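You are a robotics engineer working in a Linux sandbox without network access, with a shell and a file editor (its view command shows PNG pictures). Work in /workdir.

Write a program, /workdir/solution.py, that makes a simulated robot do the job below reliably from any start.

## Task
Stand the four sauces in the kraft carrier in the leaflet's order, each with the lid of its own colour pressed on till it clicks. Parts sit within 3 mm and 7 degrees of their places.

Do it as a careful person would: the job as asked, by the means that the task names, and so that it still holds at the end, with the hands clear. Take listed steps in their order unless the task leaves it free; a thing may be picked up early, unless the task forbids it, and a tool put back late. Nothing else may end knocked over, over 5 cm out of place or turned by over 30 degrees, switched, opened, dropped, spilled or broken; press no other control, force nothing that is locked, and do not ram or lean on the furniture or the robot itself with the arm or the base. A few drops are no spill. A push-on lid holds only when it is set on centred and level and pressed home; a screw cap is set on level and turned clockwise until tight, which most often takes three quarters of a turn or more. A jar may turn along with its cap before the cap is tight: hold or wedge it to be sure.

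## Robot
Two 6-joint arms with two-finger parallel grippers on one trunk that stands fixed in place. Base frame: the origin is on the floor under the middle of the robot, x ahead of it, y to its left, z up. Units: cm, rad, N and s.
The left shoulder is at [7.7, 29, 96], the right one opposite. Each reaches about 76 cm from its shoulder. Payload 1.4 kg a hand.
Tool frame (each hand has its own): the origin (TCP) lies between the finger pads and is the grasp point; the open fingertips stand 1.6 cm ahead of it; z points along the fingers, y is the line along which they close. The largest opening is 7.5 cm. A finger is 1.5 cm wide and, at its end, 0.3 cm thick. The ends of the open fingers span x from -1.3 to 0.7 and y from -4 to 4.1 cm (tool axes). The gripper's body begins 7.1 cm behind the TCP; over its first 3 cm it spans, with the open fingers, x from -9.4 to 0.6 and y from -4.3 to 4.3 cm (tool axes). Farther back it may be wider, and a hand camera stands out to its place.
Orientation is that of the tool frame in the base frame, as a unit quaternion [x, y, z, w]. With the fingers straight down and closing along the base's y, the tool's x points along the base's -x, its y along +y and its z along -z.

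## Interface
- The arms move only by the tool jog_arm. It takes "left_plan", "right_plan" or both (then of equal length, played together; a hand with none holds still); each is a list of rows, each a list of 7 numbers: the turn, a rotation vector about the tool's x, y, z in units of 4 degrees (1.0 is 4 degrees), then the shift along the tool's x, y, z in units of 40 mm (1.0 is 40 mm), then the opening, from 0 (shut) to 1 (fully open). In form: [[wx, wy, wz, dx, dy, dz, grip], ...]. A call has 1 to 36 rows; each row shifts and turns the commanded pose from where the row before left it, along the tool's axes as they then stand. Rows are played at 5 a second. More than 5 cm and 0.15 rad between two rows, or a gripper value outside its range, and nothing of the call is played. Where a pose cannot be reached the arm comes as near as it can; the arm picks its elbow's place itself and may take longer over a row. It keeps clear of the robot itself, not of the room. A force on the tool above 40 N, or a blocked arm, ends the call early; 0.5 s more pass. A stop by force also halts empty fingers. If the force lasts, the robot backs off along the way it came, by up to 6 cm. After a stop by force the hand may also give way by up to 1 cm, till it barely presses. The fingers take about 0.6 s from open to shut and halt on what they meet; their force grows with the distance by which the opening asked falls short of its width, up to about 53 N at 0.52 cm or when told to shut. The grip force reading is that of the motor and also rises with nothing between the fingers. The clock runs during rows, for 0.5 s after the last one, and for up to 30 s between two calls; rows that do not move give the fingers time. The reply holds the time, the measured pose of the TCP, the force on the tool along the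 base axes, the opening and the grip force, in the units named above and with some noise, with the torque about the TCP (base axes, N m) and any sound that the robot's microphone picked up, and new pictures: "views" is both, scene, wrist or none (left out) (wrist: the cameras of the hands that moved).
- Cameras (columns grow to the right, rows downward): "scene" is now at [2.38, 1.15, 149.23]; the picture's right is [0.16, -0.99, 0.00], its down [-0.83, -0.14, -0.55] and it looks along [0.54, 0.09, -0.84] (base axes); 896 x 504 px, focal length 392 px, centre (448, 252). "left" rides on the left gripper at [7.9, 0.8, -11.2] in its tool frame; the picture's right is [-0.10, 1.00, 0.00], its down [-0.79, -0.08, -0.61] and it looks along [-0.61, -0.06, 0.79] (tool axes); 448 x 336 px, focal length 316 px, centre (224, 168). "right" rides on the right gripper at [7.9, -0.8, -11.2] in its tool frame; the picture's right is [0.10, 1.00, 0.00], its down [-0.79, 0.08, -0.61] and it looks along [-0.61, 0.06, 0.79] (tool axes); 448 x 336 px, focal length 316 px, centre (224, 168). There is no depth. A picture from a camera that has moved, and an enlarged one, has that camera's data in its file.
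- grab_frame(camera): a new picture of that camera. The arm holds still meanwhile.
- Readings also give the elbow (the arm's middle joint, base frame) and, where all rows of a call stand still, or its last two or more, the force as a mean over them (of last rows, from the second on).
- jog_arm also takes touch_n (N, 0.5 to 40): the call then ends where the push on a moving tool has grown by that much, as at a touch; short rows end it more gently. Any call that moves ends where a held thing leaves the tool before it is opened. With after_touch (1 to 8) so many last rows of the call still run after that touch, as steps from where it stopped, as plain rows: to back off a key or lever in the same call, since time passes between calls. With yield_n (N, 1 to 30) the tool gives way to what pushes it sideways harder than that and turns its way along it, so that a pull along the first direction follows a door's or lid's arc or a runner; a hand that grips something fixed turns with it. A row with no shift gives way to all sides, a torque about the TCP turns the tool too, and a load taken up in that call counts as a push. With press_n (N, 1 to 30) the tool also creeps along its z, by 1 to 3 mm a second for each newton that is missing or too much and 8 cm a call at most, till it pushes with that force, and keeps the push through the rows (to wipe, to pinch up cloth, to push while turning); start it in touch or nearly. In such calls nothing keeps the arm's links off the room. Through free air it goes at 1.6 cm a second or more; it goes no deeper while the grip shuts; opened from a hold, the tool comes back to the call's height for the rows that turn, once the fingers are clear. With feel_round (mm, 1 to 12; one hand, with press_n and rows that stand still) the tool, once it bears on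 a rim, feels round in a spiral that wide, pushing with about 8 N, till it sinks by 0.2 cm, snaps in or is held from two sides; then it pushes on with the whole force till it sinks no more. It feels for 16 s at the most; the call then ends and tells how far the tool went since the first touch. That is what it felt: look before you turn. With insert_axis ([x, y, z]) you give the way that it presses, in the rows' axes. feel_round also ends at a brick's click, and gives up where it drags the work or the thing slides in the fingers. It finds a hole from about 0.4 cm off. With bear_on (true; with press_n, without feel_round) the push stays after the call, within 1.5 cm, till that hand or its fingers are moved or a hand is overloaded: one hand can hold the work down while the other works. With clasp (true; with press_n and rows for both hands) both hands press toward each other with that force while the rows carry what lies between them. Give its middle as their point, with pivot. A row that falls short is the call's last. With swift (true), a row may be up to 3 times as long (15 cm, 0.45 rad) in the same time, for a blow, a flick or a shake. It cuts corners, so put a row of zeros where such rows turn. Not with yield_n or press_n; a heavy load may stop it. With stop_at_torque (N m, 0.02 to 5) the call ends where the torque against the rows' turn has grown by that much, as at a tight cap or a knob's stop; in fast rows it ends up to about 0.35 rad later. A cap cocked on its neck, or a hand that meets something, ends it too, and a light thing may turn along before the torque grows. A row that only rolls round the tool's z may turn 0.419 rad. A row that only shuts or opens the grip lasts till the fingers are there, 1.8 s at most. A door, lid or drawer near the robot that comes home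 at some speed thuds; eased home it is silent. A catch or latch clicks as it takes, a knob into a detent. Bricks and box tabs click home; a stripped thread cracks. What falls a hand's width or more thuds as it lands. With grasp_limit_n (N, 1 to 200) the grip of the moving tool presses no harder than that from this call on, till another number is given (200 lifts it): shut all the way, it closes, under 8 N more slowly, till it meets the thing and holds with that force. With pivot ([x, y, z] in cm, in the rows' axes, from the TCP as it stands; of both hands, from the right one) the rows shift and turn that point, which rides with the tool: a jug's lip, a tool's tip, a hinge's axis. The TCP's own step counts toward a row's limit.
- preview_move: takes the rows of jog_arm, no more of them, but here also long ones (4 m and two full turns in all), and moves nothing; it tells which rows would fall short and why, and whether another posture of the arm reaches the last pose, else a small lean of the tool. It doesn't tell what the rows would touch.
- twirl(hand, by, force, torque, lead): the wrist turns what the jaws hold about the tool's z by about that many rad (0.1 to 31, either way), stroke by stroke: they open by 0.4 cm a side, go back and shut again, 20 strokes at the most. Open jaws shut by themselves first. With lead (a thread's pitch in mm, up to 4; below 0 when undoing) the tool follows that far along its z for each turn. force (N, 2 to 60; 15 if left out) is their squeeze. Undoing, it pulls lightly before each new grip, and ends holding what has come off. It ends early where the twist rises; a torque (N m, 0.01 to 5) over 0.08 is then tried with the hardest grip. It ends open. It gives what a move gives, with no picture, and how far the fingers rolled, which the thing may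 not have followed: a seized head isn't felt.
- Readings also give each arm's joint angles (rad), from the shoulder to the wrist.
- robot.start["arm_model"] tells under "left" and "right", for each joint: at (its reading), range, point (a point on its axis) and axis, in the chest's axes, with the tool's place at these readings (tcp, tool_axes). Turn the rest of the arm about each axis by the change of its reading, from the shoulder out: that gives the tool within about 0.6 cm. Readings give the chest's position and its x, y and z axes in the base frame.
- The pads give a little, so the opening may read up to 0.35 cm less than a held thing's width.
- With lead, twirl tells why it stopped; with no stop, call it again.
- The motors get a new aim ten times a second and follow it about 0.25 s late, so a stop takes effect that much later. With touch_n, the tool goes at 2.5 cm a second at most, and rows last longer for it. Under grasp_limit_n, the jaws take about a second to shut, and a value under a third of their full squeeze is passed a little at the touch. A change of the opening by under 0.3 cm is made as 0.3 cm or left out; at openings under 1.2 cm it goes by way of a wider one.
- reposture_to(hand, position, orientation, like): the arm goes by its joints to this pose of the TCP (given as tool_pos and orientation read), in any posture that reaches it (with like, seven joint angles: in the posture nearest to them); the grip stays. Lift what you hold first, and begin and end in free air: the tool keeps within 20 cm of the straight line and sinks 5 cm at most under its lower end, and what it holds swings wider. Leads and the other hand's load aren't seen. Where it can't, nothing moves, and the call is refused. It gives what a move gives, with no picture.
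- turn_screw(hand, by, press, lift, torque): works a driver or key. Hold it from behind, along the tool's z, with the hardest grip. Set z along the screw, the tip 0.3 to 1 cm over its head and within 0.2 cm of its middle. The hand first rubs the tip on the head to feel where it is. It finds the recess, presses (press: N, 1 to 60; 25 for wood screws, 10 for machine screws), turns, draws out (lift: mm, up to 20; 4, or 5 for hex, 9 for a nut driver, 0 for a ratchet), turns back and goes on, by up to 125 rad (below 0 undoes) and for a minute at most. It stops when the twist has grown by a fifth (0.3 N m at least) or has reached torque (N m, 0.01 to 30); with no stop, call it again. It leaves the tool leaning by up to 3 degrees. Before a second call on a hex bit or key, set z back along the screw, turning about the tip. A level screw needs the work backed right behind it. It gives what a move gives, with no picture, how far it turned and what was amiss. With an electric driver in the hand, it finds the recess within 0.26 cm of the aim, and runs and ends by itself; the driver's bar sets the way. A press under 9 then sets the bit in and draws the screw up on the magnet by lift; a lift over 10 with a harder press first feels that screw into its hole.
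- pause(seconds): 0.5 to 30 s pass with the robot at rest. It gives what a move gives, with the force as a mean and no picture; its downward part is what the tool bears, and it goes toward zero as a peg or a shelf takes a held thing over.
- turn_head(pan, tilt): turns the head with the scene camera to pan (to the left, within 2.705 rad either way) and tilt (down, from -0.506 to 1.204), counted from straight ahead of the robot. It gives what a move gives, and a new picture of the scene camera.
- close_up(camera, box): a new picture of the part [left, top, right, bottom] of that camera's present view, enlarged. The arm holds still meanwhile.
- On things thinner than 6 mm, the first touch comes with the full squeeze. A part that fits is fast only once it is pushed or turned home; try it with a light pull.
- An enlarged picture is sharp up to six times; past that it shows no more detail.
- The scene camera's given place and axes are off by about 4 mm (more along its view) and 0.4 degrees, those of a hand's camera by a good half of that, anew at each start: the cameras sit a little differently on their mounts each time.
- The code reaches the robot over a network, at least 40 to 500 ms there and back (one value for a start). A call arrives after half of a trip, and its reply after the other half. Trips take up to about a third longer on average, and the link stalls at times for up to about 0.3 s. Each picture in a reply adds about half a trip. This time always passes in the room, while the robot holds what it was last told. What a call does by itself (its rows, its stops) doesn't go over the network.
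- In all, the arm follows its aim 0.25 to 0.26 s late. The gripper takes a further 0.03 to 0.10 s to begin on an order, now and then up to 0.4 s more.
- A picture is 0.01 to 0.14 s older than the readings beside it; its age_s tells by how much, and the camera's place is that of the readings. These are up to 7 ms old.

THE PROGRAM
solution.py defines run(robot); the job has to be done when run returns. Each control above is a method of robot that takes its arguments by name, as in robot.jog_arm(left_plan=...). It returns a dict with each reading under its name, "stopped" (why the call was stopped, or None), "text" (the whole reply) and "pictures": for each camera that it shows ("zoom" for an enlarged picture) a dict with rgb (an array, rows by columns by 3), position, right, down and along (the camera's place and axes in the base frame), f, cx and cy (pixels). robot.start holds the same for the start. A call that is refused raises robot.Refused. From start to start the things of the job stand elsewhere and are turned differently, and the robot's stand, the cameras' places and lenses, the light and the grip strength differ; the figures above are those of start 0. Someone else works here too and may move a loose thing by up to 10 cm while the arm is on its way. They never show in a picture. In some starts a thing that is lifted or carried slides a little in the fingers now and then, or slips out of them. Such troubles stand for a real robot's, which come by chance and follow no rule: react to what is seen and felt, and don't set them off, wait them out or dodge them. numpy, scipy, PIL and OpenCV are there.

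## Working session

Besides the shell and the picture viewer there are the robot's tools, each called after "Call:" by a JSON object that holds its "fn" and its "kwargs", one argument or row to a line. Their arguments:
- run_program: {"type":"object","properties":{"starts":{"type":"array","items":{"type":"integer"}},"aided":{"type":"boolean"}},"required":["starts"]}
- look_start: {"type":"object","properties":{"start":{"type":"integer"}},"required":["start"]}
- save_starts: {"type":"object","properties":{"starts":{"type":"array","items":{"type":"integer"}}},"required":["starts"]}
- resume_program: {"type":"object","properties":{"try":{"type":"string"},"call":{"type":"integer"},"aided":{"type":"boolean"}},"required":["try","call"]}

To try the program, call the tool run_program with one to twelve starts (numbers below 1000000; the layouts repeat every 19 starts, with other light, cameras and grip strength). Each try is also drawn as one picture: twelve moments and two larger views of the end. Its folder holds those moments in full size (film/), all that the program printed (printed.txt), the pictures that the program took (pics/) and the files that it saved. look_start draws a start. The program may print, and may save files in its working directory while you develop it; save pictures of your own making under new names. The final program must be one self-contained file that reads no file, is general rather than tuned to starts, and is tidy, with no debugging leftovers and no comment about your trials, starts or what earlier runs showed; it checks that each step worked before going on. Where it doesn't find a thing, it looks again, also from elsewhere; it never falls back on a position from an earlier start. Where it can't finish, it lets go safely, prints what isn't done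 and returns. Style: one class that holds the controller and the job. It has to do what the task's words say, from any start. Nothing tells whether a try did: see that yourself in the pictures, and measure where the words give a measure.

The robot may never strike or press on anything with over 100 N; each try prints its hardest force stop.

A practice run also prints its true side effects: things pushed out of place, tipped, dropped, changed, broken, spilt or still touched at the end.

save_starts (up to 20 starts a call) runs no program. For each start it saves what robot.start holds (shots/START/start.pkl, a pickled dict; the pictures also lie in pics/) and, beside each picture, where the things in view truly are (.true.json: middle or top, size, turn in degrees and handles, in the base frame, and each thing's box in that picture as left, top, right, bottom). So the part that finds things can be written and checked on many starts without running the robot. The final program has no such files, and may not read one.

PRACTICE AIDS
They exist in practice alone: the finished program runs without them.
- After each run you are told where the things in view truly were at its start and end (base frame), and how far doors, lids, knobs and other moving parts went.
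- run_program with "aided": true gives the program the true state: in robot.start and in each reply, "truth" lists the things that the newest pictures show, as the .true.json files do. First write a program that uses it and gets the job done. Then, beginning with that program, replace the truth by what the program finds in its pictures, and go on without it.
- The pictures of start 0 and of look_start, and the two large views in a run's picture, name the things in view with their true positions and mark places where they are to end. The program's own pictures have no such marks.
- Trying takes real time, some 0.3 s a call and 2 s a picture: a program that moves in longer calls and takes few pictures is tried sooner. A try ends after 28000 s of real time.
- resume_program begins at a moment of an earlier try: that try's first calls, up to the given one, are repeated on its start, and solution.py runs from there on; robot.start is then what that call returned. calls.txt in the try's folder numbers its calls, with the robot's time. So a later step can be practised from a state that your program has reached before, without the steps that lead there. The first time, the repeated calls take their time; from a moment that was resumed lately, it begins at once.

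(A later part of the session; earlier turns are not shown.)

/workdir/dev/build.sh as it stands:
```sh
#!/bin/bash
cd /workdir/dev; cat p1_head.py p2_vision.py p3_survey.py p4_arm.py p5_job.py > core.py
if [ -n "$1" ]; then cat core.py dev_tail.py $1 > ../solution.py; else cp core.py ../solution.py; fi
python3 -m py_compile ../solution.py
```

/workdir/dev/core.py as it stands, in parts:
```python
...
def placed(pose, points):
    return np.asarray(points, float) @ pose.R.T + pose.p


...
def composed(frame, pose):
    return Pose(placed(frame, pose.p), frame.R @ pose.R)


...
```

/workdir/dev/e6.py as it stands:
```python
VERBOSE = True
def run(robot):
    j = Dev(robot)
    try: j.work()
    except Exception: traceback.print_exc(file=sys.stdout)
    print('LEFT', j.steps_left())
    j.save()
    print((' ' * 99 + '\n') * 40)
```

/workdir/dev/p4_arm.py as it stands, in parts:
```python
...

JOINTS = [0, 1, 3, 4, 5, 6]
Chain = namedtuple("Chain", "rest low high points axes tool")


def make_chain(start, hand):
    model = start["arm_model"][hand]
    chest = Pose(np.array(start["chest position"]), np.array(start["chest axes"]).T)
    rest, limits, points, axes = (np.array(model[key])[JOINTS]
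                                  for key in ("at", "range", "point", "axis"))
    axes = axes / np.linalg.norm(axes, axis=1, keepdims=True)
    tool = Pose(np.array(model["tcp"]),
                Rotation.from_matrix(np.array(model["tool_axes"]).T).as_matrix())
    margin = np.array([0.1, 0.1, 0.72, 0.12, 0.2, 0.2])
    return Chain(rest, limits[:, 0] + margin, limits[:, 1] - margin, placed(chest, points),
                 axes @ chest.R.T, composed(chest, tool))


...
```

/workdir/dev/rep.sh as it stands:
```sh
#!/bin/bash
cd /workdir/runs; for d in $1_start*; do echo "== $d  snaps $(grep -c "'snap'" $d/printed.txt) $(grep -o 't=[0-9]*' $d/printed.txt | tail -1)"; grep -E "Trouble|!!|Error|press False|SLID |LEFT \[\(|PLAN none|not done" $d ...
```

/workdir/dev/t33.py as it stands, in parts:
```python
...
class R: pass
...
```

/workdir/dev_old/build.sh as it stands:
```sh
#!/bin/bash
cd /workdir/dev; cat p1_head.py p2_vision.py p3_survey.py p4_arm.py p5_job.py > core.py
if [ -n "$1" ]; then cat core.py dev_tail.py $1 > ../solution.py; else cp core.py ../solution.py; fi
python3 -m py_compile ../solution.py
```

```bash
cd /workdir/dev; python3 - <<'EOF'
s=open('p4_arm.py').read()
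a="""    margin = np.array([0.1, 0.1, 0.72, 0.12, 0.2, 0.2])
    return Chain(rest, limits[:, 0] + margin, limits[:, 1] - margin, placed(chest, points),
                 axes @ chest.R.T, composed(chest, tool))
"""
b="""    low, high = (limits + JOINT_RESERVE * [1, -1]).T
    return Chain(rest, low, high, placed(chest, points), axes @ chest.R.T, composed(chest, tool))
"""
assert a in s
s=s.replace(a,b)
s=s.replace("JOINTS = [0, 1, 3, 4, 5, 6]\n","JOINTS = [0, 1, 3, 4, 5, 6]\nJOINT_RESERVE = np.array([(0.1, 0.1), (0.1, 0.1), (0.72, 0.4), (0.12, 0.12), (0.2, 0.2), (0.2, 0.2)])\n")
open('p4_arm.py','w').write(s)
EOF
./build.sh e6.py; python3 t33.py
```

```text
0 65.0 left 51.7 ? l10 l10 l15 r25 r10 r20 r10
1 60.0 right 52.1 l15 l10 l10 l10 r20 r10 r10 r10
2 58.2 left 52.4 l10 l10 l10 l15 r10 r10 r10 r20
3 59.2 right 52.1 l20 l10 l10 l10 r10 r10 r10 r10
4 60.5 left 52.1 l10 l10 l10 l10 r20 r10 ? r10
5 70.1 left 52.1 l10 l10 l10 l20 r10 r10 r10 r10
6 63.3 right 52.8 l20 l15 l15 l15 r20 r10 r10 r10
7 67.9 right 52.2 l20 l15 l15 l20 r20 r10 r10 r10
8 55.9 left 52.6 l15 l10 l10 l10 r20 r10 r10 r10
9 57.0 left 51.7 l10 l10 l10 l15 r10 r10 r10 r10
10 67.8 right 51.6 l15 l15 l15 l15 r15 r10 r10 r10
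11 55.5 left 52.2 l10 l10 l10 l20 r10 r10 r10 r20
12 64.5 right 52.4 ? l10 l10 l20 r10 r10 r10 r10
13 67.8 left 52.4 l15 l10 l10 l20 r20 r10 r20 r10
14 57.6 left 52.2 l10 l10 l10 l10 r20 r10 r10 r10
15 56.7 right 52.5 l20 l10 l10 l10 r15 r10 r10 r10
16 62.0 left 52.6 l10 l10 l10 l20 r15 r10 r10 r10
17 68.5 right 53.6 l15 l15 l20 l20 r15 r10 r20 r10
18 60.6 left 52.3 l15 l10 l10 l10 r20 r10 r10 r10
```

Call:
{"fn": "run_program", "kwargs": {
  "starts": [6,14,15,16,17,18],
  "aided": true
}}

```text
start 6: the program ran to its end; ended at 411 s after 259 calls; force stops 0; side effects: none; picture: runs/014_start6/film.png
truly, at the start (base frame, cm): kraft cup carrier middle [46.6, -6.6, 77.0], turned 161.0 degrees; red chilli sauce portion middle [48.8, 14.0, 78.1], turned -90.0 degrees; yellow mustard sauce portion middle [40.8, 14.0, 78.1], turned -90.0 degrees; green herb sauce portion middle [51.3, 23.9, 78.1], turned 102.0 degrees; black soy sauce portion middle [40.8, 22.0, 78.1], turned -90.0 degrees; red sauce lid middle [55.3, -31.9, 76.9], turned -99.0 degrees; yellow sauce lid middle [46.2, -38.6, 76.9], turned -99.0 degrees; green sauce lid middle [54.1, -39.8, 76.9], turned -99.0 degrees; black sauce lid middle [47.4, -30.7, 76.9], turned -99.0 degrees; scalloped lunch box right front flap middle [32.2, -68.7, 89.9], turned to 82.6 degrees (shut 0.0, open 90.0); scalloped lunch box front wall middle [41.3, -65.2, 91.3], turned to 71.9 degrees (shut 0.0, open 90.0); scalloped lunch box right wall middle [31.5, -72.9, 84.5], turned to 69.4 degrees (shut 0.0, open 90.0); scalloped lunch box left front flap middle [50.6, -67.9, 90.0], turned to 82.5 degrees (shut 0.0, open 90.0); white cup tray middle [44.8, 18.0, 76.4], turned -90.0 degrees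; grey lid tray middle [50.7, -35.3, 76.4], turned -99.0 degrees; scalloped lunch box left wall middle [51.8, -72.1, 84.5], turned to 69.0 degrees (shut 0.0, open 90.0)
truly, at the end (base frame, cm): kraft cup carrier middle [39.4, -6.0, 77.0], turned -124.0 degrees; red chilli sauce portion middle [44.6, 1.7, 78.0], turned -110.0 degrees; yellow mustard sauce portion middle [41.3, -3.4, 78.0], turned -155.0 degrees; green herb sauce portion middle [37.7, -8.5, 78.0], turned 37.0 degrees; black soy sauce portion middle [34.3, -13.8, 78.0], turned -163.0 degrees; red sauce lid middle [44.6, 1.7, 79.4], turned -56.0 degrees; yellow sauce lid middle [41.3, -3.4, 79.4], turned -47.0 degrees; green sauce lid middle [37.7, -8.5, 79.4], turned -50.0 degrees; black sauce lid middle [34.3, -13.8, 79.4], turned -74.0 degrees; scalloped lunch box right front flap middle [32.2, -68.7, 89.9], turned to 82.6 degrees (shut 0.0, open 90.0); scalloped lunch box front wall middle [41.3, -65.2, 91.3], turned to 71.9 degrees (shut 0.0, open 90.0); scalloped lunch box right wall middle [31.5, -72.9, 84.5], turned to 69.4 degrees (shut 0.0, open 90.0); grey lid tray middle [50.6, -35.9, 76.4], turned -100.0 degrees; white cup tray middle [44.8, 18.0, 76.4], turned -90.0 degrees; scalloped lunch box left wall middle [51.8, -72.1, 84.5], turned to 69.0 degrees (shut 0.0, open 90.0)
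truly, parts that move: scalloped lunch box right front flap turns from 0 (shut) to 90 (open) degrees: 82.6 at the start, 82.6 to 82.6 on the way, 82.6 at the end; scalloped lunch box front wall turns from 0 (shut) to 90 (open) degrees: 71.9 at the start, 71.9 to 71.9 on the way, 71.9 at the end; scalloped lunch box right wall turns from 0 (shut) to 90 (open) degrees: 69.4 at the start, 69.4 to 69.4 on the way, 69.4 at the end; scalloped lunch box left front flap turns from 0 (shut) to 90 (open) degrees: 82.5 at the start, 82.5 to 82.5 on the way, 82.5 at the end; scalloped lunch box left wall turns from 0 (shut) to 90 (open) degrees: 69 at the start, 69 to 69 on the way, 69 at the end; box blank right back flap turns from 0 (shut) to 90 (open) degrees: 0 at the start, 0 to 0 on the way, 0 at the end; order box back wall turns from 0 (shut) to 90 (open) degrees: 90.7 at the start, 90.7 to 90.7 on the way, 90.7 at the end

start 14: the program ran to its end; ended at 702 s after 407 calls; force stops 0; side effects: none; picture: runs/014_start14/film.png
truly, at the start (base frame, cm): kraft cup carrier middle [42.1, 2.8, 77.0], turned 23.0 degrees; red chilli sauce portion middle [42.8, 22.1, 78.1], turned 173.0 degrees; yellow mustard sauce portion middle [34.6, 20.8, 78.1], turned -96.0 degrees; green herb sauce portion middle [43.3, 28.0, 78.1], turned -96.0 degrees; black soy sauce portion middle [35.4, 28.8, 78.1], turned -96.0 degrees; red sauce lid middle [48.7, -25.3, 76.9], turned -92.0 degrees; yellow sauce lid middle [40.4, -33.0, 76.9], turned -92.0 degrees; green sauce lid middle [48.4, -33.3, 76.9], turned -92.0 degrees; black sauce lid middle [40.7, -25.0, 76.9], turned -92.0 degrees; white cup tray middle [39.0, 24.4, 76.4], turned -96.0 degrees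; grey lid tray middle [44.5, -29.2, 76.4], turned -92.0 degrees
truly, at the end (base frame, cm): kraft cup carrier middle [37.8, -1.7, 77.0], turned 23.0 degrees; red chilli sauce portion middle [46.3, 1.9, 78.0], turned -162.0 degrees; yellow mustard sauce portion middle [40.6, -0.5, 78.0], turned -85.0 degrees; red sauce lid middle [46.3, 1.9, 79.4], turned 58.0 degrees; yellow sauce lid middle [40.6, -0.5, 79.4], turned -42.0 degrees; green sauce lid middle [34.8, -2.9, 79.4], turned -45.0 degrees; black sauce lid middle [29.2, -5.4, 79.4], turned -52.0 degrees; scalloped lunch box front wall middle [36.3, -60.2, 91.3], turned to 71.9 degrees (shut 0.0, open 90.0); scalloped lunch box right front flap middle [27.2, -63.7, 89.9], turned to 82.6 degrees (shut 0.0, open 90.0); scalloped lunch box right wall middle [26.5, -67.9, 84.5], turned to 69.4 degrees (shut 0.0, open 90.0); scalloped lunch box left front flap middle [45.6, -62.9, 90.0], turned to 82.5 degrees (shut 0.0, open 90.0); white cup tray middle [39.0, 24.4, 76.4], turned -96.0 degrees; grey lid tray middle [45.6, -27.0, 76.4], turned -91.0 degrees; scalloped lunch box left wall middle [46.8, -67.1, 84.5], turned to 69.0 degrees (shut 0.0, open 90.0); rubber stamp middle [60.5, -54.5, 79.9], turned -82.0 degrees
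truly, parts that move: scalloped lunch box front wall turns from 0 (shut) to 90 (open) degrees: 71.9 at the start, 71.9 to 71.9 on the way, 71.9 at the end; scalloped lunch box right front flap turns from 0 (shut) to 90 (open) degrees: 82.6 at the start, 82.6 to 82.6 on the way, 82.6 at the end; scalloped lunch box right wall turns from 0 (shut) to 90 (open) degrees: 69.4 at the start, 69.4 to 69.4 on the way, 69.4 at the end; scalloped lunch box left wall turns from 0 (shut) to 90 (open) degrees: 69 at the start, 69 to 69 on the way, 69 at the end; box blank right back flap turns from 0 (shut) to 90 (open) degrees: 0 at the start, 0 to 0 on the way, 0 at the end; scalloped lunch box back wall turns from 0 (shut) to 90 (open) degrees: 57.3 at the start, 57.3 to 57.3 on the way, 57.3 at the end; scalloped lunch box left front flap turns from 0 (shut) to 90 (open) degrees: 82.5 at the start, 82.5 to 82.5 on the way, 82.5 at the end

start 15: the program ran to its end; ended at 385 s after 249 calls; force stops 0; side effects: none; picture: runs/014_start15/film.png
truly, at the start (base frame, cm): kraft cup carrier middle [40.9, -7.0, 77.0], turned -172.0 degrees; red chilli sauce portion middle [39.2, 12.3, 78.1], turned -87.0 degrees; yellow mustard sauce portion middle [31.2, 11.8, 78.1], turned -87.0 degrees; green herb sauce portion middle [41.5, 21.9, 78.1], turned -170.0 degrees; black soy sauce portion middle [30.7, 19.8, 78.1], turned -87.0 degrees; red sauce lid middle [44.5, -31.1, 76.9], turned -70.0 degrees; yellow sauce lid middle [39.7, -41.3, 76.9], turned -70.0 degrees; green sauce lid middle [47.2, -38.6, 76.9], turned -70.0 degrees; black sauce lid middle [37.0, -33.8, 76.9], turned -70.0 degrees; white cup tray middle [35.0, 16.0, 76.4], turned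 -87.0 degrees; grey lid tray middle [42.1, -36.2, 76.4], turned -70.0 degrees
truly, at the end (base frame, cm): kraft cup carrier middle [36.4, -5.3, 77.0], turned -172.0 degrees; red chilli sauce portion middle [45.7, -3.9, 78.0], turned -103.0 degrees; yellow mustard sauce portion middle [39.6, -4.9, 78.0], turned -77.0 degrees; green herb sauce portion middle [33.4, -5.8, 78.0], turned -178.0 degrees; black soy sauce portion middle [27.3, -6.6, 78.0], turned -92.0 degrees; red sauce lid middle [45.7, -3.9, 79.4], turned -36.0 degrees; yellow sauce lid middle [39.6, -4.9, 79.4], turned -16.0 degrees; green sauce lid middle [33.4, -5.8, 79.4], turned -18.0 degrees; black sauce lid middle [27.3, -6.6, 79.4], turned -17.0 degrees; scalloped lunch box front wall middle [31.3, -65.2, 91.3], turned to 71.9 degrees (shut 0.0, open 90.0); grey lid tray middle [42.0, -36.6, 76.4], turned -70.0 degrees; white cup tray middle [35.0, 16.0, 76.4], turned -87.0 degrees; rubber stamp middle [55.5, -59.5, 79.9], turned -82.0 degrees
truly, parts that move: scalloped lunch box front wall turns from 0 (shut) to 90 (open) degrees: 71.9 at the start, 71.9 to 71.9 on the way, 71.9 at the end; box blank right back flap turns from 0 (shut) to 90 (open) degrees: 0 at the start, 0 to 0 on the way, 0 at the end; scalloped lunch box right wall turns from 0 (shut) to 90 (open) degrees: 69.4 at the start, 69.4 to 69.4 on the way, 69.4 at the end; scalloped lunch box right front flap turns from 0 (shut) to 90 (open) degrees: 82.6 at the start, 82.6 to 82.6 on the way, 82.6 at the end; order box back wall turns from 0 (shut) to 90 (open) degrees: 90.7 at the start, 90.7 to 90.7 on the way, 90.7 at the end

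start 16: the program ran to its end; ended at 529 s after 265 calls; force stops 0; side effects: none; picture: runs/014_start16/film.png
truly, at the start (base frame, cm): kraft cup carrier middle [51.2, -2.5, 77.0], turned -86.0 degrees; red chilli sauce portion middle [41.9, 19.1, 78.1], turned -90.0 degrees; yellow mustard sauce portion middle [33.9, 19.1, 78.1], turned -90.0 degrees; green herb sauce portion middle [43.2, 28.8, 78.1], turned 84.0 degrees; black soy sauce portion middle [33.9, 27.1, 78.1], turned -90.0 degrees; red sauce lid middle [49.4, -25.3, 76.9], turned -74.0 degrees; yellow sauce lid middle [43.9, -35.2, 76.9], turned -74.0 degrees; green sauce lid middle [51.6, -33.0, 76.9], turned -74.0 degrees; black sauce lid middle [41.7, -27.5, 76.9], turned -74.0 degrees; scalloped lunch box right front flap middle [27.2, -63.7, 89.9], turned to 82.6 degrees (shut 0.0, open 90.0); scalloped lunch box front wall middle [36.3, -60.2, 91.3], turned to 71.9 degrees (shut 0.0, open 90.0); scalloped lunch box right wall middle [26.5, -67.9, 84.5], turned to 69.4 degrees (shut 0.0, open 90.0); scalloped lunch box left front flap middle [45.6, -62.9, 90.0], turned to 82.5 degrees (shut 0.0, open 90.0); scalloped lunch box left wall middle [46.8, -67.1, 84.5], turned to 69.0 degrees (shut 0.0, open 90.0); white cup tray middle [37.9, 23.1, 76.4], turned -90.0 degrees; grey lid tray middle [46.7, -30.3, 76.4], turned -74.0 degrees
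truly, at the end (base frame, cm): kraft cup carrier middle [39.3, -1.3, 77.0], turned -85.0 degrees; red chilli sauce portion middle [38.6, 7.9, 78.0], turned -105.0 degrees; green herb sauce portion middle [39.6, -4.4, 78.0], turned 41.0 degrees; black soy sauce portion middle [40.1, -10.6, 78.0], turned -133.0 degrees; red sauce lid middle [38.6, 7.9, 79.4], turned -28.0 degrees; yellow sauce lid middle [39.0, 1.7, 79.4], turned -6.0 degrees; green sauce lid middle [39.6, -4.4, 79.4], turned -2.0 degrees; black sauce lid middle [40.1, -10.6, 79.4], turned -18.0 degrees; scalloped lunch box front wall middle [36.3, -60.2, 91.3], turned to 71.9 degrees (shut 0.0, open 90.0); scalloped lunch box right front flap middle [27.2, -63.7, 89.9], turned to 82.6 degrees (shut 0.0, open 90.0); scalloped lunch box right wall middle [26.5, -67.9, 84.5], turned to 69.4 degrees (shut 0.0, open 90.0); scalloped lunch box middle [36.5, -65.3, 82.0], turned -178.0 degrees; white cup tray middle [37.9, 23.1, 76.4], turned -90.0 degrees; grey lid tray middle [46.8, -29.8, 76.4], turned -76.0 degrees; scalloped lunch box left wall middle [46.8, -67.1, 84.5], turned to 69.0 degrees (shut 0.0, open 90.0); rubber stamp middle [60.5, -54.5, 79.9], turned -82.0 degrees
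truly, parts that move: scalloped lunch box right front flap turns from 0 (shut) to 90 (open) degrees: 82.6 at the start, 82.6 to 82.6 on the way, 82.6 at the end; scalloped lunch box front wall turns from 0 (shut) to 90 (open) degrees: 71.9 at the start, 71.9 to 71.9 on the way, 71.9 at the end; scalloped lunch box right wall turns from 0 (shut) to 90 (open) degrees: 69.4 at the start, 69.4 to 69.4 on the way, 69.4 at the end; scalloped lunch box left front flap turns from 0 (shut) to 90 (open) degrees: 82.5 at the start, 82.5 to 82.5 on the way, 82.5 at the end; scalloped lunch box left wall turns from 0 (shut) to 90 (open) degrees: 69 at the start, 69 to 69 on the way, 69 at the end; box blank right back flap turns from 0 (shut) to 90 (open) degrees: 0 at the start, 0 to 0 on the way, 0 at the end

start 17: the program ran to its end; ended at 515 s after 286 calls; force stops 0; side effects: none; picture: runs/014_start17/film.png
truly, at the start (base frame, cm): kraft cup carrier middle [52.3, -7.2, 77.0], turned 153.0 degrees; red chilli sauce portion middle [47.7, 8.1, 78.1], turned -156.0 degrees; yellow mustard sauce portion middle [40.5, 9.9, 78.1], turned -93.0 degrees; green herb sauce portion middle [49.0, 17.4, 78.1], turned -93.0 degrees; black soy sauce portion middle [41.0, 17.9, 78.1], turned -93.0 degrees; red sauce lid middle [55.5, -37.7, 76.9], turned -84.0 degrees; yellow sauce lid middle [48.4, -46.5, 76.9], turned -84.0 degrees; green sauce lid middle [56.3, -45.6, 76.9], turned -84.0 degrees; black sauce lid middle [47.5, -38.5, 76.9], turned -84.0 degrees; scalloped lunch box front wall middle [41.3, -70.2, 91.3], turned to 71.9 degrees (shut 0.0, open 90.0); scalloped lunch box left front flap middle [50.6, -72.9, 90.0], turned to 82.5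 degrees (shut 0.0, open 90.0); grey lid tray middle [51.9, -42.1, 76.4], turned -84.0 degrees; white cup tray middle [44.7, 13.7, 76.4], turned -93.0 degrees; scalloped lunch box left wall middle [51.8, -77.1, 84.5], turned to 69.0 degrees (shut 0.0, open 90.0); sixth folded box blank right back flap middle [55.4, 66.1, 77.2], turned to -0.3 degrees (shut 0.0, open 90.0); seventh folded box blank right back flap middle [55.6, 68.3, 77.6], turned to -0.1 degrees (shut 0.0, open 90.0)
truly, at the end (base frame, cm): kraft cup carrier middle [41.0, -9.3, 77.0], turned -133.0 degrees; red chilli sauce portion middle [47.3, -2.6, 78.0], turned -167.0 degrees; yellow mustard sauce portion middle [43.1, -7.1, 78.0], turned -114.0 degrees; green herb sauce portion middle [38.8, -11.6, 78.0], turned -160.0 degrees; black soy sauce portion middle [34.6, -16.1, 78.0], turned -161.0 degrees; red sauce lid middle [47.3, -2.6, 79.4], turned -43.0 degrees; yellow sauce lid middle [43.1, -7.1, 79.4], turned -34.0 degrees; green sauce lid middle [38.8, -11.6, 79.4], turned -39.0 degrees; black sauce lid middle [34.6, -16.1, 79.4], turned -50.0 degrees; scalloped lunch box front wall middle [41.3, -70.2, 91.3], turned to 71.9 degrees (shut 0.0, open 90.0); scalloped lunch box right front flap middle [32.2, -73.7, 89.9], turned to 82.6 degrees (shut 0.0, open 90.0); grey lid tray middle [52.1, -41.5, 76.4], turned -85.0 degrees; scalloped lunch box right wall middle [31.4, -77.9, 84.5], turned to 69.4 degrees (shut 0.0, open 90.0); white cup tray middle [44.7, 13.7, 76.4], turned -94.0 degrees; sixth folded box blank right back flap middle [55.4, 66.1, 77.2], turned to -0.3 degrees (shut 0.0, open 90.0)
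truly, parts that move: scalloped lunch box front wall turns from 0 (shut) to 90 (open) degrees: 71.9 at the start, 71.9 to 71.9 on the way, 71.9 at the end; scalloped lunch box left front flap turns from 0 (shut) to 90 (open) degrees: 82.5 at the start, 82.5 to 82.5 on the way, 82.5 at the end; scalloped lunch box left wall turns from 0 (shut) to 90 (open) degrees: 69 at the start, 69 to 69 on the way, 69 at the end; sixth folded box blank right back flap turns from 0 (shut) to 90 (open) degrees: -0.3 at the start, -0.3 to -0.3 on the way, -0.3 at the end; seventh folded box blank right back flap turns from 0 (shut) to 90 (open) degrees: -0.1 at the start, -0.1 to -0.1 on the way, -0.1 at the end; scalloped lunch box right front flap turns from 0 (shut) to 90 (open) degrees: 82.6 at the start, 82.6 to 82.6 on the way, 82.6 at the end; scalloped lunch box right wall turns from 0 (shut) to 90 (open) degrees: 69.4 at the start, 69.4 to 69.4 on the way, 69.4 at the end; box blank right back flap turns from 0 (shut) to 90 (open) degrees: 0 at the start, 0 to 0 on the way, 0 at the end

start 18: the program ran to its end; ended at 373 s after 239 calls; force stops 0; side effects: none; picture: runs/014_start18/film.png
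truly, at the start (base frame, cm): kraft cup carrier middle [47.4, 3.0, 77.0], turned -179.0 degrees; red chilli sauce portion middle [41.5, 22.1, 78.1], turned -83.0 degrees; yellow mustard sauce portion middle [34.9, 22.5, 78.1], turned -82.0 degrees; green herb sauce portion middle [41.7, 31.5, 78.1], turned -82.0 degrees; black soy sauce portion middle [33.8, 30.5, 78.1], turned -82.0 degrees; red sauce lid middle [48.4, -22.2, 76.9], turned -82.0 degrees; yellow sauce lid middle [41.6, -31.3, 76.9], turned -82.0 degrees; green sauce lid middle [49.5, -30.2, 76.9], turned -82.0 degrees; black sauce lid middle [40.5, -23.4, 76.9], turned -82.0 degrees; grey lid tray middle [45.0, -26.8, 76.4], turned -82.0 degrees; white cup tray middle [38.3, 27.0, 76.4], turned -82.0 degrees
truly, at the end (base frame, cm): kraft cup carrier middle [38.5, -0.3, 77.0], turned -179.0 degrees; red chilli sauce portion middle [47.8, -0.1, 78.0], turned -113.0 degrees; yellow mustard sauce portion middle [41.6, -0.3, 78.0], turned -109.0 degrees; green herb sauce portion middle [35.4, -0.5, 78.0], turned -119.0 degrees; black soy sauce portion middle [29.2, -0.6, 78.0], turned -122.0 degrees; red sauce lid middle [47.8, -0.1, 79.4], turned -61.0 degrees; yellow sauce lid middle [41.6, -0.3, 79.4], turned -41.0 degrees; green sauce lid middle [35.4, -0.5, 79.4], turned -55.0 degrees; black sauce lid middle [29.2, -0.6, 79.4], turned -61.0 degrees; scalloped lunch box right front flap middle [27.2, -58.7, 89.9], turned to 82.6 degrees (shut 0.0, open 90.0); scalloped lunch box front wall middle [36.3, -55.2, 91.3], turned to 71.9 degrees (shut 0.0, open 90.0); scalloped lunch box right wall middle [26.5, -62.9, 84.5], turned to 69.4 degrees (shut 0.0, open 90.0); white cup tray middle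 [38.3, 27.0, 76.4], turned -82.0 degrees; scalloped lunch box left wall middle [46.8, -62.1, 84.5], turned to 69.0 degrees (shut 0.0, open 90.0); grey lid tray middle [45.2, -26.0, 76.4], turned -83.0 degrees; scalloped lunch box left back flap middle [46.2, -69.1, 79.4], turned to 77.5 degrees (shut 0.0, open 90.0)
truly, parts that move: scalloped lunch box right front flap turns from 0 (shut) to 90 (open) degrees: 82.6 at the start, 82.6 to 82.6 on the way, 82.6 at the end; scalloped lunch box right wall turns from 0 (shut) to 90 (open) degrees: 69.4 at the start, 69.4 to 69.4 on the way, 69.4 at the end; scalloped lunch box front wall turns from 0 (shut) to 90 (open) degrees: 71.9 at the start, 71.9 to 71.9 on the way, 71.9 at the end; scalloped lunch box left front flap turns from 0 (shut) to 90 (open) degrees: 82.5 at the start, 82.5 to 82.5 on the way, 82.5 at the end; scalloped lunch box left wall turns from 0 (shut) to 90 (open) degrees: 69 at the start, 69 to 69 on the way, 69 at the end; scalloped lunch box left back flap turns from 0 (shut) to 90 (open) degrees: 77.5 at the start, 77.5 to 77.5 on the way, 77.5 at the end
```

```bash
cd /workdir/dev; ./rep.sh 014; echo; grep -vE "^   drive|^ *$" ../runs/014_start14/printed.txt | grep -nE "PLAN|Trouble|SURVEY|TRUE|off|press|SLID|!!|grip" | cut -c1-230 | tail -90
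```

```text
== 014_start14  snaps 4 t=701
Trouble: the carrier has been moved
Trouble: the carrier has been moved
Trouble: the carrier has been moved
Trouble: the fingers missed the red lid
Trouble: the carrier has been moved
PLAN none [ 45.25 -26.89  76.51] [46.71  2.85 78.9 ]
PLAN none [ 45.25 -26.89  76.51] [ 45.25 -26.89  76.51]
Trouble: no hand reaches the red lid
PLAN none [ 45.04 -26.79  76.55] [46.53  2.93 78.9 ]
Trouble: the carrier has been moved
== 014_start15  snaps 4 t=384
Trouble: the red cup is not where it was
   SLID [ 0.17  0.04 -0.29] [-0.11  3.71 -0.27]
== 014_start16  snaps 4 t=528
Trouble: the yellow cup is not where it was
== 014_start17  snaps 4 t=514
Trouble: the yellow cup is not where it was
Trouble: the yellow cup is not where it was
== 014_start18  snaps 4 t=372
== 014_start6  snaps 4 t=410
Trouble: the green cup is not where it was

110:   off [ 0.07 -0.05  2.09] lean 0.1 F [7.7, -7.1, -1.6]
114:   off [ 0.1  -0.06  0.27] lean 0.2 F [1.0, -1.3, 2.5]
115:   grip left 5.58 None -> 5.59 0.0
117:SURVEY c136 t=238 [37.87 -0.84 78.  ] -157 0:rc(-0.04,0.04) 1:yc(0.05,0.09) ['bc', 'bl', 'gc', 'gl', 'rl', 'yl']
118:   TRUE carrier [37.8, -1.7, 77.0] 23.0 0 red_cup 0.06,0.05,z78.0 t0 | yellow_cup -0.09,-0.08,z78.0 t0
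119:PLAN cup left lean 10 [0, 30] [43.36 28.86 79.82] [35.02 -2.08 79.7 ]
124:   grip left 0 10 -> 4.3 11.3
131:   off [0.2  0.64 5.05] lean 2.1 F [-5.5, 7.7, -1.0]
134:   off [ 0.13 -0.    2.76] lean 0.5 F [0.2, -0.8, 2.2]
138:   off [ 0.02  0.01 -0.09] lean 0.1 F [0.5, 1.2, 2.1]
139:   grip left 5.6 None -> 5.61 0.1
141:SURVEY c159 t=278 [37.85 -0.85 78.  ] -156 0:rc(-0.05,0.04) 1:yc(0.04,0.08) 2:gc(0.07,-0.07) ['bc', 'bl', 'gl', 'rl', 'yl']
142:   TRUE carrier [37.8, -1.7, 77.0] 23.0 0 red_cup 0.06,0.05,z78.0 t0 | yellow_cup -0.09,-0.08,z78.0 t0 | green_cup -0.13,0.07,z78.0 t0
143:PLAN cup left lean 10 [0, 45] [35.34 29.61 79.92] [29.33 -4.55 79.7 ]
148:   grip left 0 10 -> 4.37 6.2
155:   off [0.46 1.24 5.01] lean 2.8 F [-4.2, 7.9, -0.5]
158:   off [0.17 0.2  2.59] lean 0.5 F [1.7, -0.4, 2.4]
162:   off [-0.01  0.07  0.03] lean 0.3 F [0.7, 0.5, 3.3]
163:   grip left 5.67 None -> 5.66 0.1
165:SURVEY c183 t=319 [37.91 -0.69 78.  ] -157 0:rc(-0.04,0.05) 1:yc(0.05,0.06) 2:gc(0.08,-0.05) 3:bc(-0.01,-0.01) ['bl', 'gl', 'rl', 'yl']
166:   TRUE carrier [37.8, -1.5, 77.0] 23.0 0 red_cup -0.02,-0.14,z78.0 t0 | yellow_cup -0.00,-0.12,z78.0 t0 | green_cup -0.04,0.03,z78.0 t0 | black_cup 0.07,0.01,z78.0 t0
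167:PLAN lid right lean 20 [0, 0] [ 48.83 -24.4   76.36] [46.52  2.93 78.9 ]
178:   grip right 0 28 -> 0.0 23.6
179:Trouble: the fingers missed the red lid
180:   grip right 1.3 None -> 1.31 0.3
182:SURVEY c214 t=368 [37.72 -0.66 78.  ] -157 0:rc(-0.05,0.05) 1:yc(0.10,0.07) 2:gc(0.08,-0.05) 3:bc(-0.01,-0.01) ['bl', 'gl', 'rl', 'yl']
183:   TRUE carrier [37.8, -1.5, 77.0] 23.0 0 red_cup -0.02,-0.14,z78.0 t0 | yellow_cup -0.00,-0.12,z78.0 t0 | green_cup -0.04,0.03,z78.0 t0 | black_cup 0.07,0.01,z78.0 t0
184:PLAN lid right lean 20 [0, 0] [ 44.42 -26.94  76.48] [46.34  2.97 78.9 ]
189:   grip right 0 28 -> 4.9 24.5
196:Trouble: the carrier has been moved
197:   grip right 6.2 None -> 6.19 0.1
199:SURVEY c237 t=412 [38.1  -0.78 78.  ] -157 0:rc(-0.04,0.05) 1:yc(0.03,0.12) 2:gc(0.08,-0.05) 3:bc(-0.01,-0.01) ['bl', 'gl', 'rl', 'yl']
200:   TRUE carrier [37.8, -1.5, 77.0] 23.0 0 red_cup -0.02,-0.14,z78.0 t0 | yellow_cup -0.00,-0.12,z78.0 t0 | green_cup -0.04,0.03,z78.0 t0 | black_cup 0.07,0.01,z78.0 t0
201:PLAN none [ 45.25 -26.89  76.51] [46.71  2.85 78.9 ]
202:PLAN none [ 45.25 -26.89  76.51] [ 45.25 -26.89  76.51]
203:Trouble: no hand reaches the red lid
205:SURVEY c242 t=419 [37.92 -0.69 78.  ] -157 0:rc(-0.04,0.05) 1:yc(0.05,0.07) 2:gc(0.09,-0.05) 3:bc(-0.01,-0.01) ['bl', 'gl', 'rl', 'yl']
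206:   TRUE carrier [37.8, -1.5, 77.0] 23.0 0 red_cup -0.02,-0.14,z78.0 t0 | yellow_cup -0.00,-0.12,z78.0 t0 | green_cup -0.04,0.03,z78.0 t0 | black_cup 0.07,0.01,z78.0 t0
207:PLAN none [ 45.04 -26.79  76.55] [46.53  2.93 78.9 ]
208:PLAN lid right lean 10 [-15, -15] [ 45.04 -26.79  76.55] [ 45.04 -26.79  76.55]
213:   grip right 0 28 -> 4.9 24.8
215:   grip right 6.2 None -> 6.21 0.0
217:SURVEY c264 t=461 [37.92 -0.69 78.  ] -157 0:rc(-0.04,0.05) 1:yc(0.05,0.07) 2:gc(0.08,-0.05) 3:bc(-0.01,-0.01) ['bl', 'gl', 'rl', 'yl']
218:   TRUE carrier [37.8, -1.5, 77.0] 23.0 0 red_cup -0.02,-0.14,z78.0 t0 | yellow_cup -0.00,-0.12,z78.0 t0 | green_cup -0.04,0.03,z78.0 t0 | black_cup 0.07,0.01,z78.0 t0
219:PLAN lid left lean 10 [0, 15] [30.12  7.33 76.12] [46.52  2.93 78.9 ]
224:   grip left 0 28 -> 4.85 25.6
231:   off [ 0.45 -0.5   5.62] lean 1.6 F [-12.2, 7.0, -2.6]
234:   off [-0.17  0.29  1.11] lean 1.1 F [0.7, -1.3, 1.7]
238:   off [-0.06  0.01  0.33] lean 0.9 F [1.9, -0.6, 3.2]
239:  !! 289 jog_arm None {'heard': 'snap'}
240:   press True [(1, 0, 6), (-6, 5, 7), (0, 0, 11), (-7, 6, 13), (-5, 5, 2)]
241:   grip left 6.1499999999999995 None -> 6.16 0.0
243:SURVEY c296 t=514 [37.91 -0.71 78.  ] -157 0:rl(0.05,0.06) 1:yc(0.04,0.08) 2:gc(0.08,-0.05) 3:bc(-0.01,-0.01) ['bl', 'gl', 'yl']
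244:   TRUE carrier [37.8, -1.6, 77.0] 23.0 0 red_cup -0.07,-0.01,z78.0 t0 | yellow_cup 0.04,-0.03,z78.0 t0 | green_cup 0.00,0.12,z78.0 t0 | black_cup 0.07,0.01,z78.0 t0 | red_lid -0.07,-0.01,z79.4 t0
245:PLAN lid right lean 10 [0, 0] [ 41.19 -31.31  76.38] [40.76  0.42 78.9 ]
250:   grip right 0 28 -> 4.9 25.9
257:Trouble: the carrier has been moved
258:   grip right 6.2 None -> 6.19 0.1
260:SURVEY c317 t=554 [37.72 -0.68 78.  ] -157 0:rl(0.05,0.06) 1:yc(0.05,0.11) 2:gc(0.08,-0.05) 3:bc(-0.01,-0.01) ['bl', 'gl', 'yl']
261:   TRUE carrier [37.8, -1.6, 77.0] 23.0 0 red_cup -0.07,-0.01,z78.0 t0 | yellow_cup 0.04,-0.03,z78.0 t0 | green_cup 0.00,0.12,z78.0 t0 | black_cup 0.07,0.01,z78.0 t0 | red_lid -0.07,-0.01,z79.4 t0
262:PLAN lid right lean 10 [0, 0] [ 40.73 -31.01  76.44] [40.57  0.42 78.9 ]
267:   grip right 0 28 -> 4.9 24.5
274:   off [ 0.49 -0.45  5.5 ] lean 1.4 F [-7.9, -6.5, -1.2]
277:   off [0.17 0.08 1.78] lean 1.0 F [1.1, -0.7, 2.8]
281:   off [-0.11 -0.02  0.36] lean 0.5 F [-3.0, -1.3, 1.5]
282:  !! 339 jog_arm None {'heard': 'snap'}
283:   press True [(-2, -2, 5), (-2, 0, 8), (-3, -2, 10), (0, 1, 13), (-1, 0, 16), (1, 2, 19), (-2, -2, 5)]
284:   grip right 6.2 None -> 6.21 0.1
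286:SURVEY c346 t=602 [37.89 -0.78 78.  ] -157 0:rl(0.05,0.03) 1:yl(0.04,0.05) 2:gc(0.07,-0.06) 3:bc(-0.02,-0.02) ['bl', 'gl']
287:   TRUE carrier [37.8, -1.6, 77.0] 23.0 0 red_cup -0.11,-0.10,z78.0 t0 | yellow_cup -0.09,-0.08,z78.0 t0 | green_cup -0.04,0.03,z78.0 t0 | black_cup -0.02,0.05,z78.0 t0 | red_lid -0.11,-0.10,z79.4 t0 | yellow_lid -0.09,-0.08,z
288:PLAN lid right lean 10 [0, 0] [ 49.91 -30.34  76.23] [34.95 -1.96 78.9 ]
293:   grip right 0 28 -> 4.95 25.4
300:   off [ 0.73 -0.68  5.79] lean 1.6 F [-5.4, -5.2, 0.1]
303:   off [-0.09  0.07  1.55] lean 1.0 F [0.7, -0.7, 3.1]
307:   off [-0.07 -0.06  0.29] lean 0.3 F [-0.1, 1.3, 3.7]
308:  !! 371 jog_arm None {'heard': 'snap'}
309:   press True [(1, 2, 6), (1, 1, 9), (1, 1, 12), (1, 3, 15), (-2, 0, 18), (0, 2, 6)]
310:   grip right 6.25 None -> 6.23 0.1
312:SURVEY c378 t=654 [37.88 -0.79 78.  ] -157 0:rl(0.04,0.03) 1:yl(0.03,0.05) 2:gl(0.04,0.00) 3:bc(-0.03,-0.02) ['bl']
313:   TRUE carrier [37.8, -1.7, 77.0] 23.0 0 red_cup -0.07,-0.01,z78.0 t0 | yellow_cup -0.05,0.01,z78.0 t0 | green_cup -0.13,0.07,z78.0 t0 | black_cup 0.02,0.14,z78.0 t0 | red_lid -0.07,-0.01,z79.4 t0 | yellow_lid -0.05,0.01,z79.
314:PLAN lid right lean 10 [0, 0] [ 41.98 -22.37  76.45] [29.34 -4.4  78.9 ]
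319:   grip right 0 28 -> 4.88 24.1
326:   off [ 0.52 -0.71  5.32] lean 1.0 F [-4.5, -5.2, -0.3]
329:   off [ 0.17 -0.11  1.51] lean 0.7 F [-0.1, 0.3, 2.3]
333:   off [-0.07 -0.12  0.12] lean 0.7 F [0.7, -0.5, 3.0]
334:  !! 401 jog_arm None {'heard': 'snap'}
335:   press True [(1, 1, 6), (0, 0, 8), (1, 0, 12), (1, 0, 14), (0, -1, 17), (0, 0, 7)]
336:   grip right 6.18 None -> 6.19 0.1
338:SURVEY c407 t=701 [37.87 -0.82 78.  ] -157 0:rl(0.04,0.04) 1:yl(0.03,0.05) 2:gl(0.04,0.01) 3:bl(0.09,0.09) []
339:   TRUE carrier [37.8, -1.7, 77.0] 23.0 0 red_cup -0.07,-0.01,z78.0 t0 | yellow_cup -0.05,0.01,z78.0 t0 | green_cup -0.13,0.07,z78.0 t0 | black_cup -0.06,-0.05,z78.0 t0 | red_lid -0.07,-0.01,z79.4 t0 | yellow_lid -0.05,0.01,z7
```

```bash
cd /workdir/dev; grep -vE "^ *$" ../runs/014_start14/printed.txt > /tmp/p14.txt; grep -n -B8 "Trouble: the carrier has" /tmp/p14.txt | grep -v drive | cut -c1-170; grep -n -B28 "fingers missed" /tmp/p14.txt | cut -c1-170; cat see.py
```

```text
40- [46] ~sight_held c33 share 0.99 seen 1.00 dp [-0.07 -0.04  0.05] dw [-1.05 -0.61 -0.  ]
43- [48] ~sight_held c36 share 0.72 seen 1.00 dp [ 0.01  0.02 -0.  ] dw [0.52 0.05 0.  ]
44- [49] ~sight_carrier c36 share 0.04 seen 0.34 dp [-0.04 -0.21  0.12] dw [-0.02 -0.08 -0.71]
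45- [50] sight_carrier c36 share 0.67 seen 0.35 dp [-0.25 -1.34  0.39] dw [-3.43  0.49  2.62]
46- [51] ~sight_carrier c36 share 0.48 seen 0.50 dp [0.   0.02 0.04] dw [ 0.07 -0.76  0.34]
47- [52] ~sight_carrier c36 share 0.62 seen 0.24 dp [-0.03 -0.01 -0.13] dw [-2.08 -0.25 -0.77]
48:Trouble: the carrier has been moved
--
67- [73] ~sight_held c54 share 0.90 seen 1.00 dp [-0.19 -0.1   0.15] dw [-1.22 -0.66 -0.  ]
70- [75] ~sight_held c57 share 0.74 seen 1.00 dp [-0.    0.03  0.01] dw [ 0.61 -0.04  0.  ]
71- [76] ~sight_carrier c57 share 0.05 seen 0.34 dp [-0.12 -0.28  0.12] dw [-0.02 -0.12 -1.33]
72- [77] sight_carrier c57 share 0.70 seen 0.35 dp [-0.23 -1.43  0.31] dw [-3.4  -0.04  2.76]
73- [78] ~sight_carrier c57 share 0.52 seen 0.51 dp [0.   0.03 0.05] dw [-0.03 -0.23 -0.01]
74- [79] ~sight_carrier c57 share 0.63 seen 0.24 dp [-0.05  0.01 -0.11] dw [-1.72 -0.14 -0.76]
75:Trouble: the carrier has been moved
--
130- [134] ~sight_held c100 share 0.86 seen 1.00 dp [0.07 0.03 0.  ] dw [-0.48 -1.32  0.  ]
133- [136] ~sight_held c103 share 0.90 seen 1.00 dp [ 0.02  0.   -0.03] dw [ 0.41  0.63 -0.  ]
134- [137] ~sight_carrier c103 share 0.63 seen 0.37 dp [-0.14 -0.68  0.01] dw [-1.36  0.17  2.79]
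135- [138] sight_carrier c103 share 0.68 seen 0.36 dp [-0.16 -0.67  0.05] dw [-1.81  0.06  2.75]
136- [139] ~sight_carrier c103 share 0.57 seen 0.45 dp [-0.    0.03  0.02] dw [-0.86 -0.94  0.19]
137- [140] ~sight_carrier c103 share 0.58 seen 0.26 dp [-0.08  0.01 -0.03] dw [-1.53 -1.07  0.  ]
138:Trouble: the carrier has been moved
--
298- [254] ~sight_held c224 share 0.77 seen 1.00 dp [-0.04  0.17 -0.07] dw [ 0.96  0.51 -0.  ]
301- [256] ~sight_held c227 share 0.69 seen 1.00 dp [ 0.05  0.04 -0.04] dw [0.78 0.22 0.  ]
302- [262] ~sight_carrier c227 share 0.73 seen 0.21 dp [-0.18 -0.16 -0.05] dw [ 0.55 -0.35  3.7 ]
303- [263] sight_carrier c227 share 0.86 seen 0.22 dp [-0.19 -0.59  0.41] dw [-0.47  0.93  5.47]
304- [264] ~sight_carrier c227 share 0.72 seen 0.27 dp [0.07 0.01 0.12] dw [-0.73  0.82  0.27]
305- [265] ~sight_carrier c227 share 0.00 seen 0.00 dp [0. 0. 0.] dw [0. 0. 0.]
306:Trouble: the carrier has been moved
--
399- [327] ~sight_held c304 share 0.55 seen 1.00 dp [ 0.03  0.22 -0.03] dw [ 1.4   0.44 -0.  ]
402- [329] ~sight_held c307 share 0.76 seen 1.00 dp [-0.   -0.   -0.01] dw [0.17 0.49 0.  ]
403- [330] ~sight_carrier c307 share 0.03 seen 0.24 dp [-0.06 -0.05 -0.04] dw [ 0.02 -0.01 -0.07]
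404- [331] sight_carrier c307 share 0.83 seen 0.22 dp [-0.76  0.12  0.23] dw [-0.98  0.78  4.89]
405- [332] ~sight_carrier c307 share 0.57 seen 0.32 dp [ 0.02 -0.05  0.01] dw [1.21 1.43 0.07]
406- [333] ~sight_carrier c307 share 0.34 seen 0.22 dp [-0.06 -0.03  0.14] dw [-2.9  -0.45  0.57]
407:Trouble: the carrier has been moved
251-   TRUE carrier [37.8, -1.5, 77.0] 23.0 0 red_cup -0.02,-0.14,z78.0 t0 | yellow_cup -0.00,-0.12,z78.0 t0 | green_cup -0.04,0.03,z78.0 t0 | black_cup 0.07,0.01,z78.0 t
252-PLAN lid right lean 20 [0, 0] [ 48.83 -24.4   76.36] [46.52  2.93 78.9 ]
253-   drive 184 dq [ 2 -3 10 -1  6  5] dp [-0.28 -0.01 -0.11]
254- [231] sight_thing c185 share 0.87 seen 0.54 dp [-1.22 -3.18 -0.33] dw [ 1.93  0.14 -0.  ]
255-   drive 186 dq [  4   0  11 -11   4   2] dp [-0.16  0.1  -0.23]
256- [232] sight_thing c187 share 0.85 seen 1.00 dp [-0.4   0.25  0.28] dw [-0.05 -2.55 -0.  ]
257-   drive 188 dq [ -1   0   0 -12   5  -3] dp [ 0.28 -0.12  0.03]
258-   drive 189 dq [  0   0   0 -11   7   0] dp [ 0.28 -0.12  0.02]
259-   drive 190 dq [ -1   0   0 -11   5  -5] dp [ 0.26 -0.12  0.04]
260-   drive 191 dq [ 0  0  0 -8  7  0] dp [ 0.21 -0.11  0.02]
261-   drive 192 dq [ 0  0  0 -8  7  0] dp [ 0.2  -0.11  0.02]
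262-   drive 193 dq [-1  0  0 -8  5  0] dp [ 0.2  -0.11  0.02]
263-   drive 194 dq [-1  0  0 -5  2 -6] dp [ 0.12 -0.1   0.01]
264-   nudge 7 [ 0.33 -0.16  1.97] -> [ 0.13 -0.1   1.94]
265-   drive 195 dq [  7 -21 -35  64  31  -2] dp [ 0.25 -0.25  1.24]
266- [233] sight_thing c196 share 0.91 seen 1.00 dp [ 0.01 -0.12 -0.33] dw [-0.22 -0.41 -0.  ]
267-   drive 197 dq [ -2   5  -8   4 -12   0] dp [0.11 0.12 0.03]
268- [234] sight_thing c198 share 0.85 seen 1.00 dp [0.07 0.13 0.45] dw [-0.17 -0.37 -0.  ]
269-   nudge 0 [ 0.05 -0.01  2.07] -> [ 0.05 -0.01  2.07]
270-   drive 199 dq [  8 -34 -14  46  20   1] dp [0.07 0.01 1.38]
271- [235] sight_thing c200 share 0.87 seen 1.00 dp [ 0.01 -0.02 -0.22] dw [-0.21  0.08 -0.  ]
272-   drive 201 dq [ 4  5  0 22 -8  2] dp [-0.62  0.26 -0.32]
273- [236] sight_thing c202 share 0.85 seen 1.00 dp [0.01 0.1  0.09] dw [ 0.09 -0.22 -0.  ]
274-   drive 203 dq [-1  0 -8 13  2  0] dp [ 0.01 -0.07  0.11]
275-   nudge 1 [-0.66  0.18  2.08] -> [-0.   -0.08  2.34]
276-   drive 204 dq [ -1 -33 -25  62   6  -1] dp [ 0.11 -0.15  1.56]
277- [237] sight_thing c205 share 0.88 seen 1.00 dp [-0.02 -0.09 -0.08] dw [-0.29  0.16 -0.  ]
278-   grip right 0 28 -> 0.0 23.6
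279:Trouble: the fingers missed the red lid
from cases import *
import sys
ims=[];run=None
for a in sys.argv[1:]:
    if 'start' in a: run=a; continue
    for k in range(int(a.split('-')[0]),int(a.split('-')[-1])+1):
        c,v,o,p=case(run,k); im=show(v,o,Pose(*c['fit'][0]),'%d %s %.2f'%(k,c['who'],c['fit'][1]),448/v.rgb.shape[1],0); ims.append(im)
sheet(ims,4)
```

```bash
cd /workdir/dev; python3 see.py 014_start14 50-52 139 263-264 231-237 331
```

```text
(no output)
```

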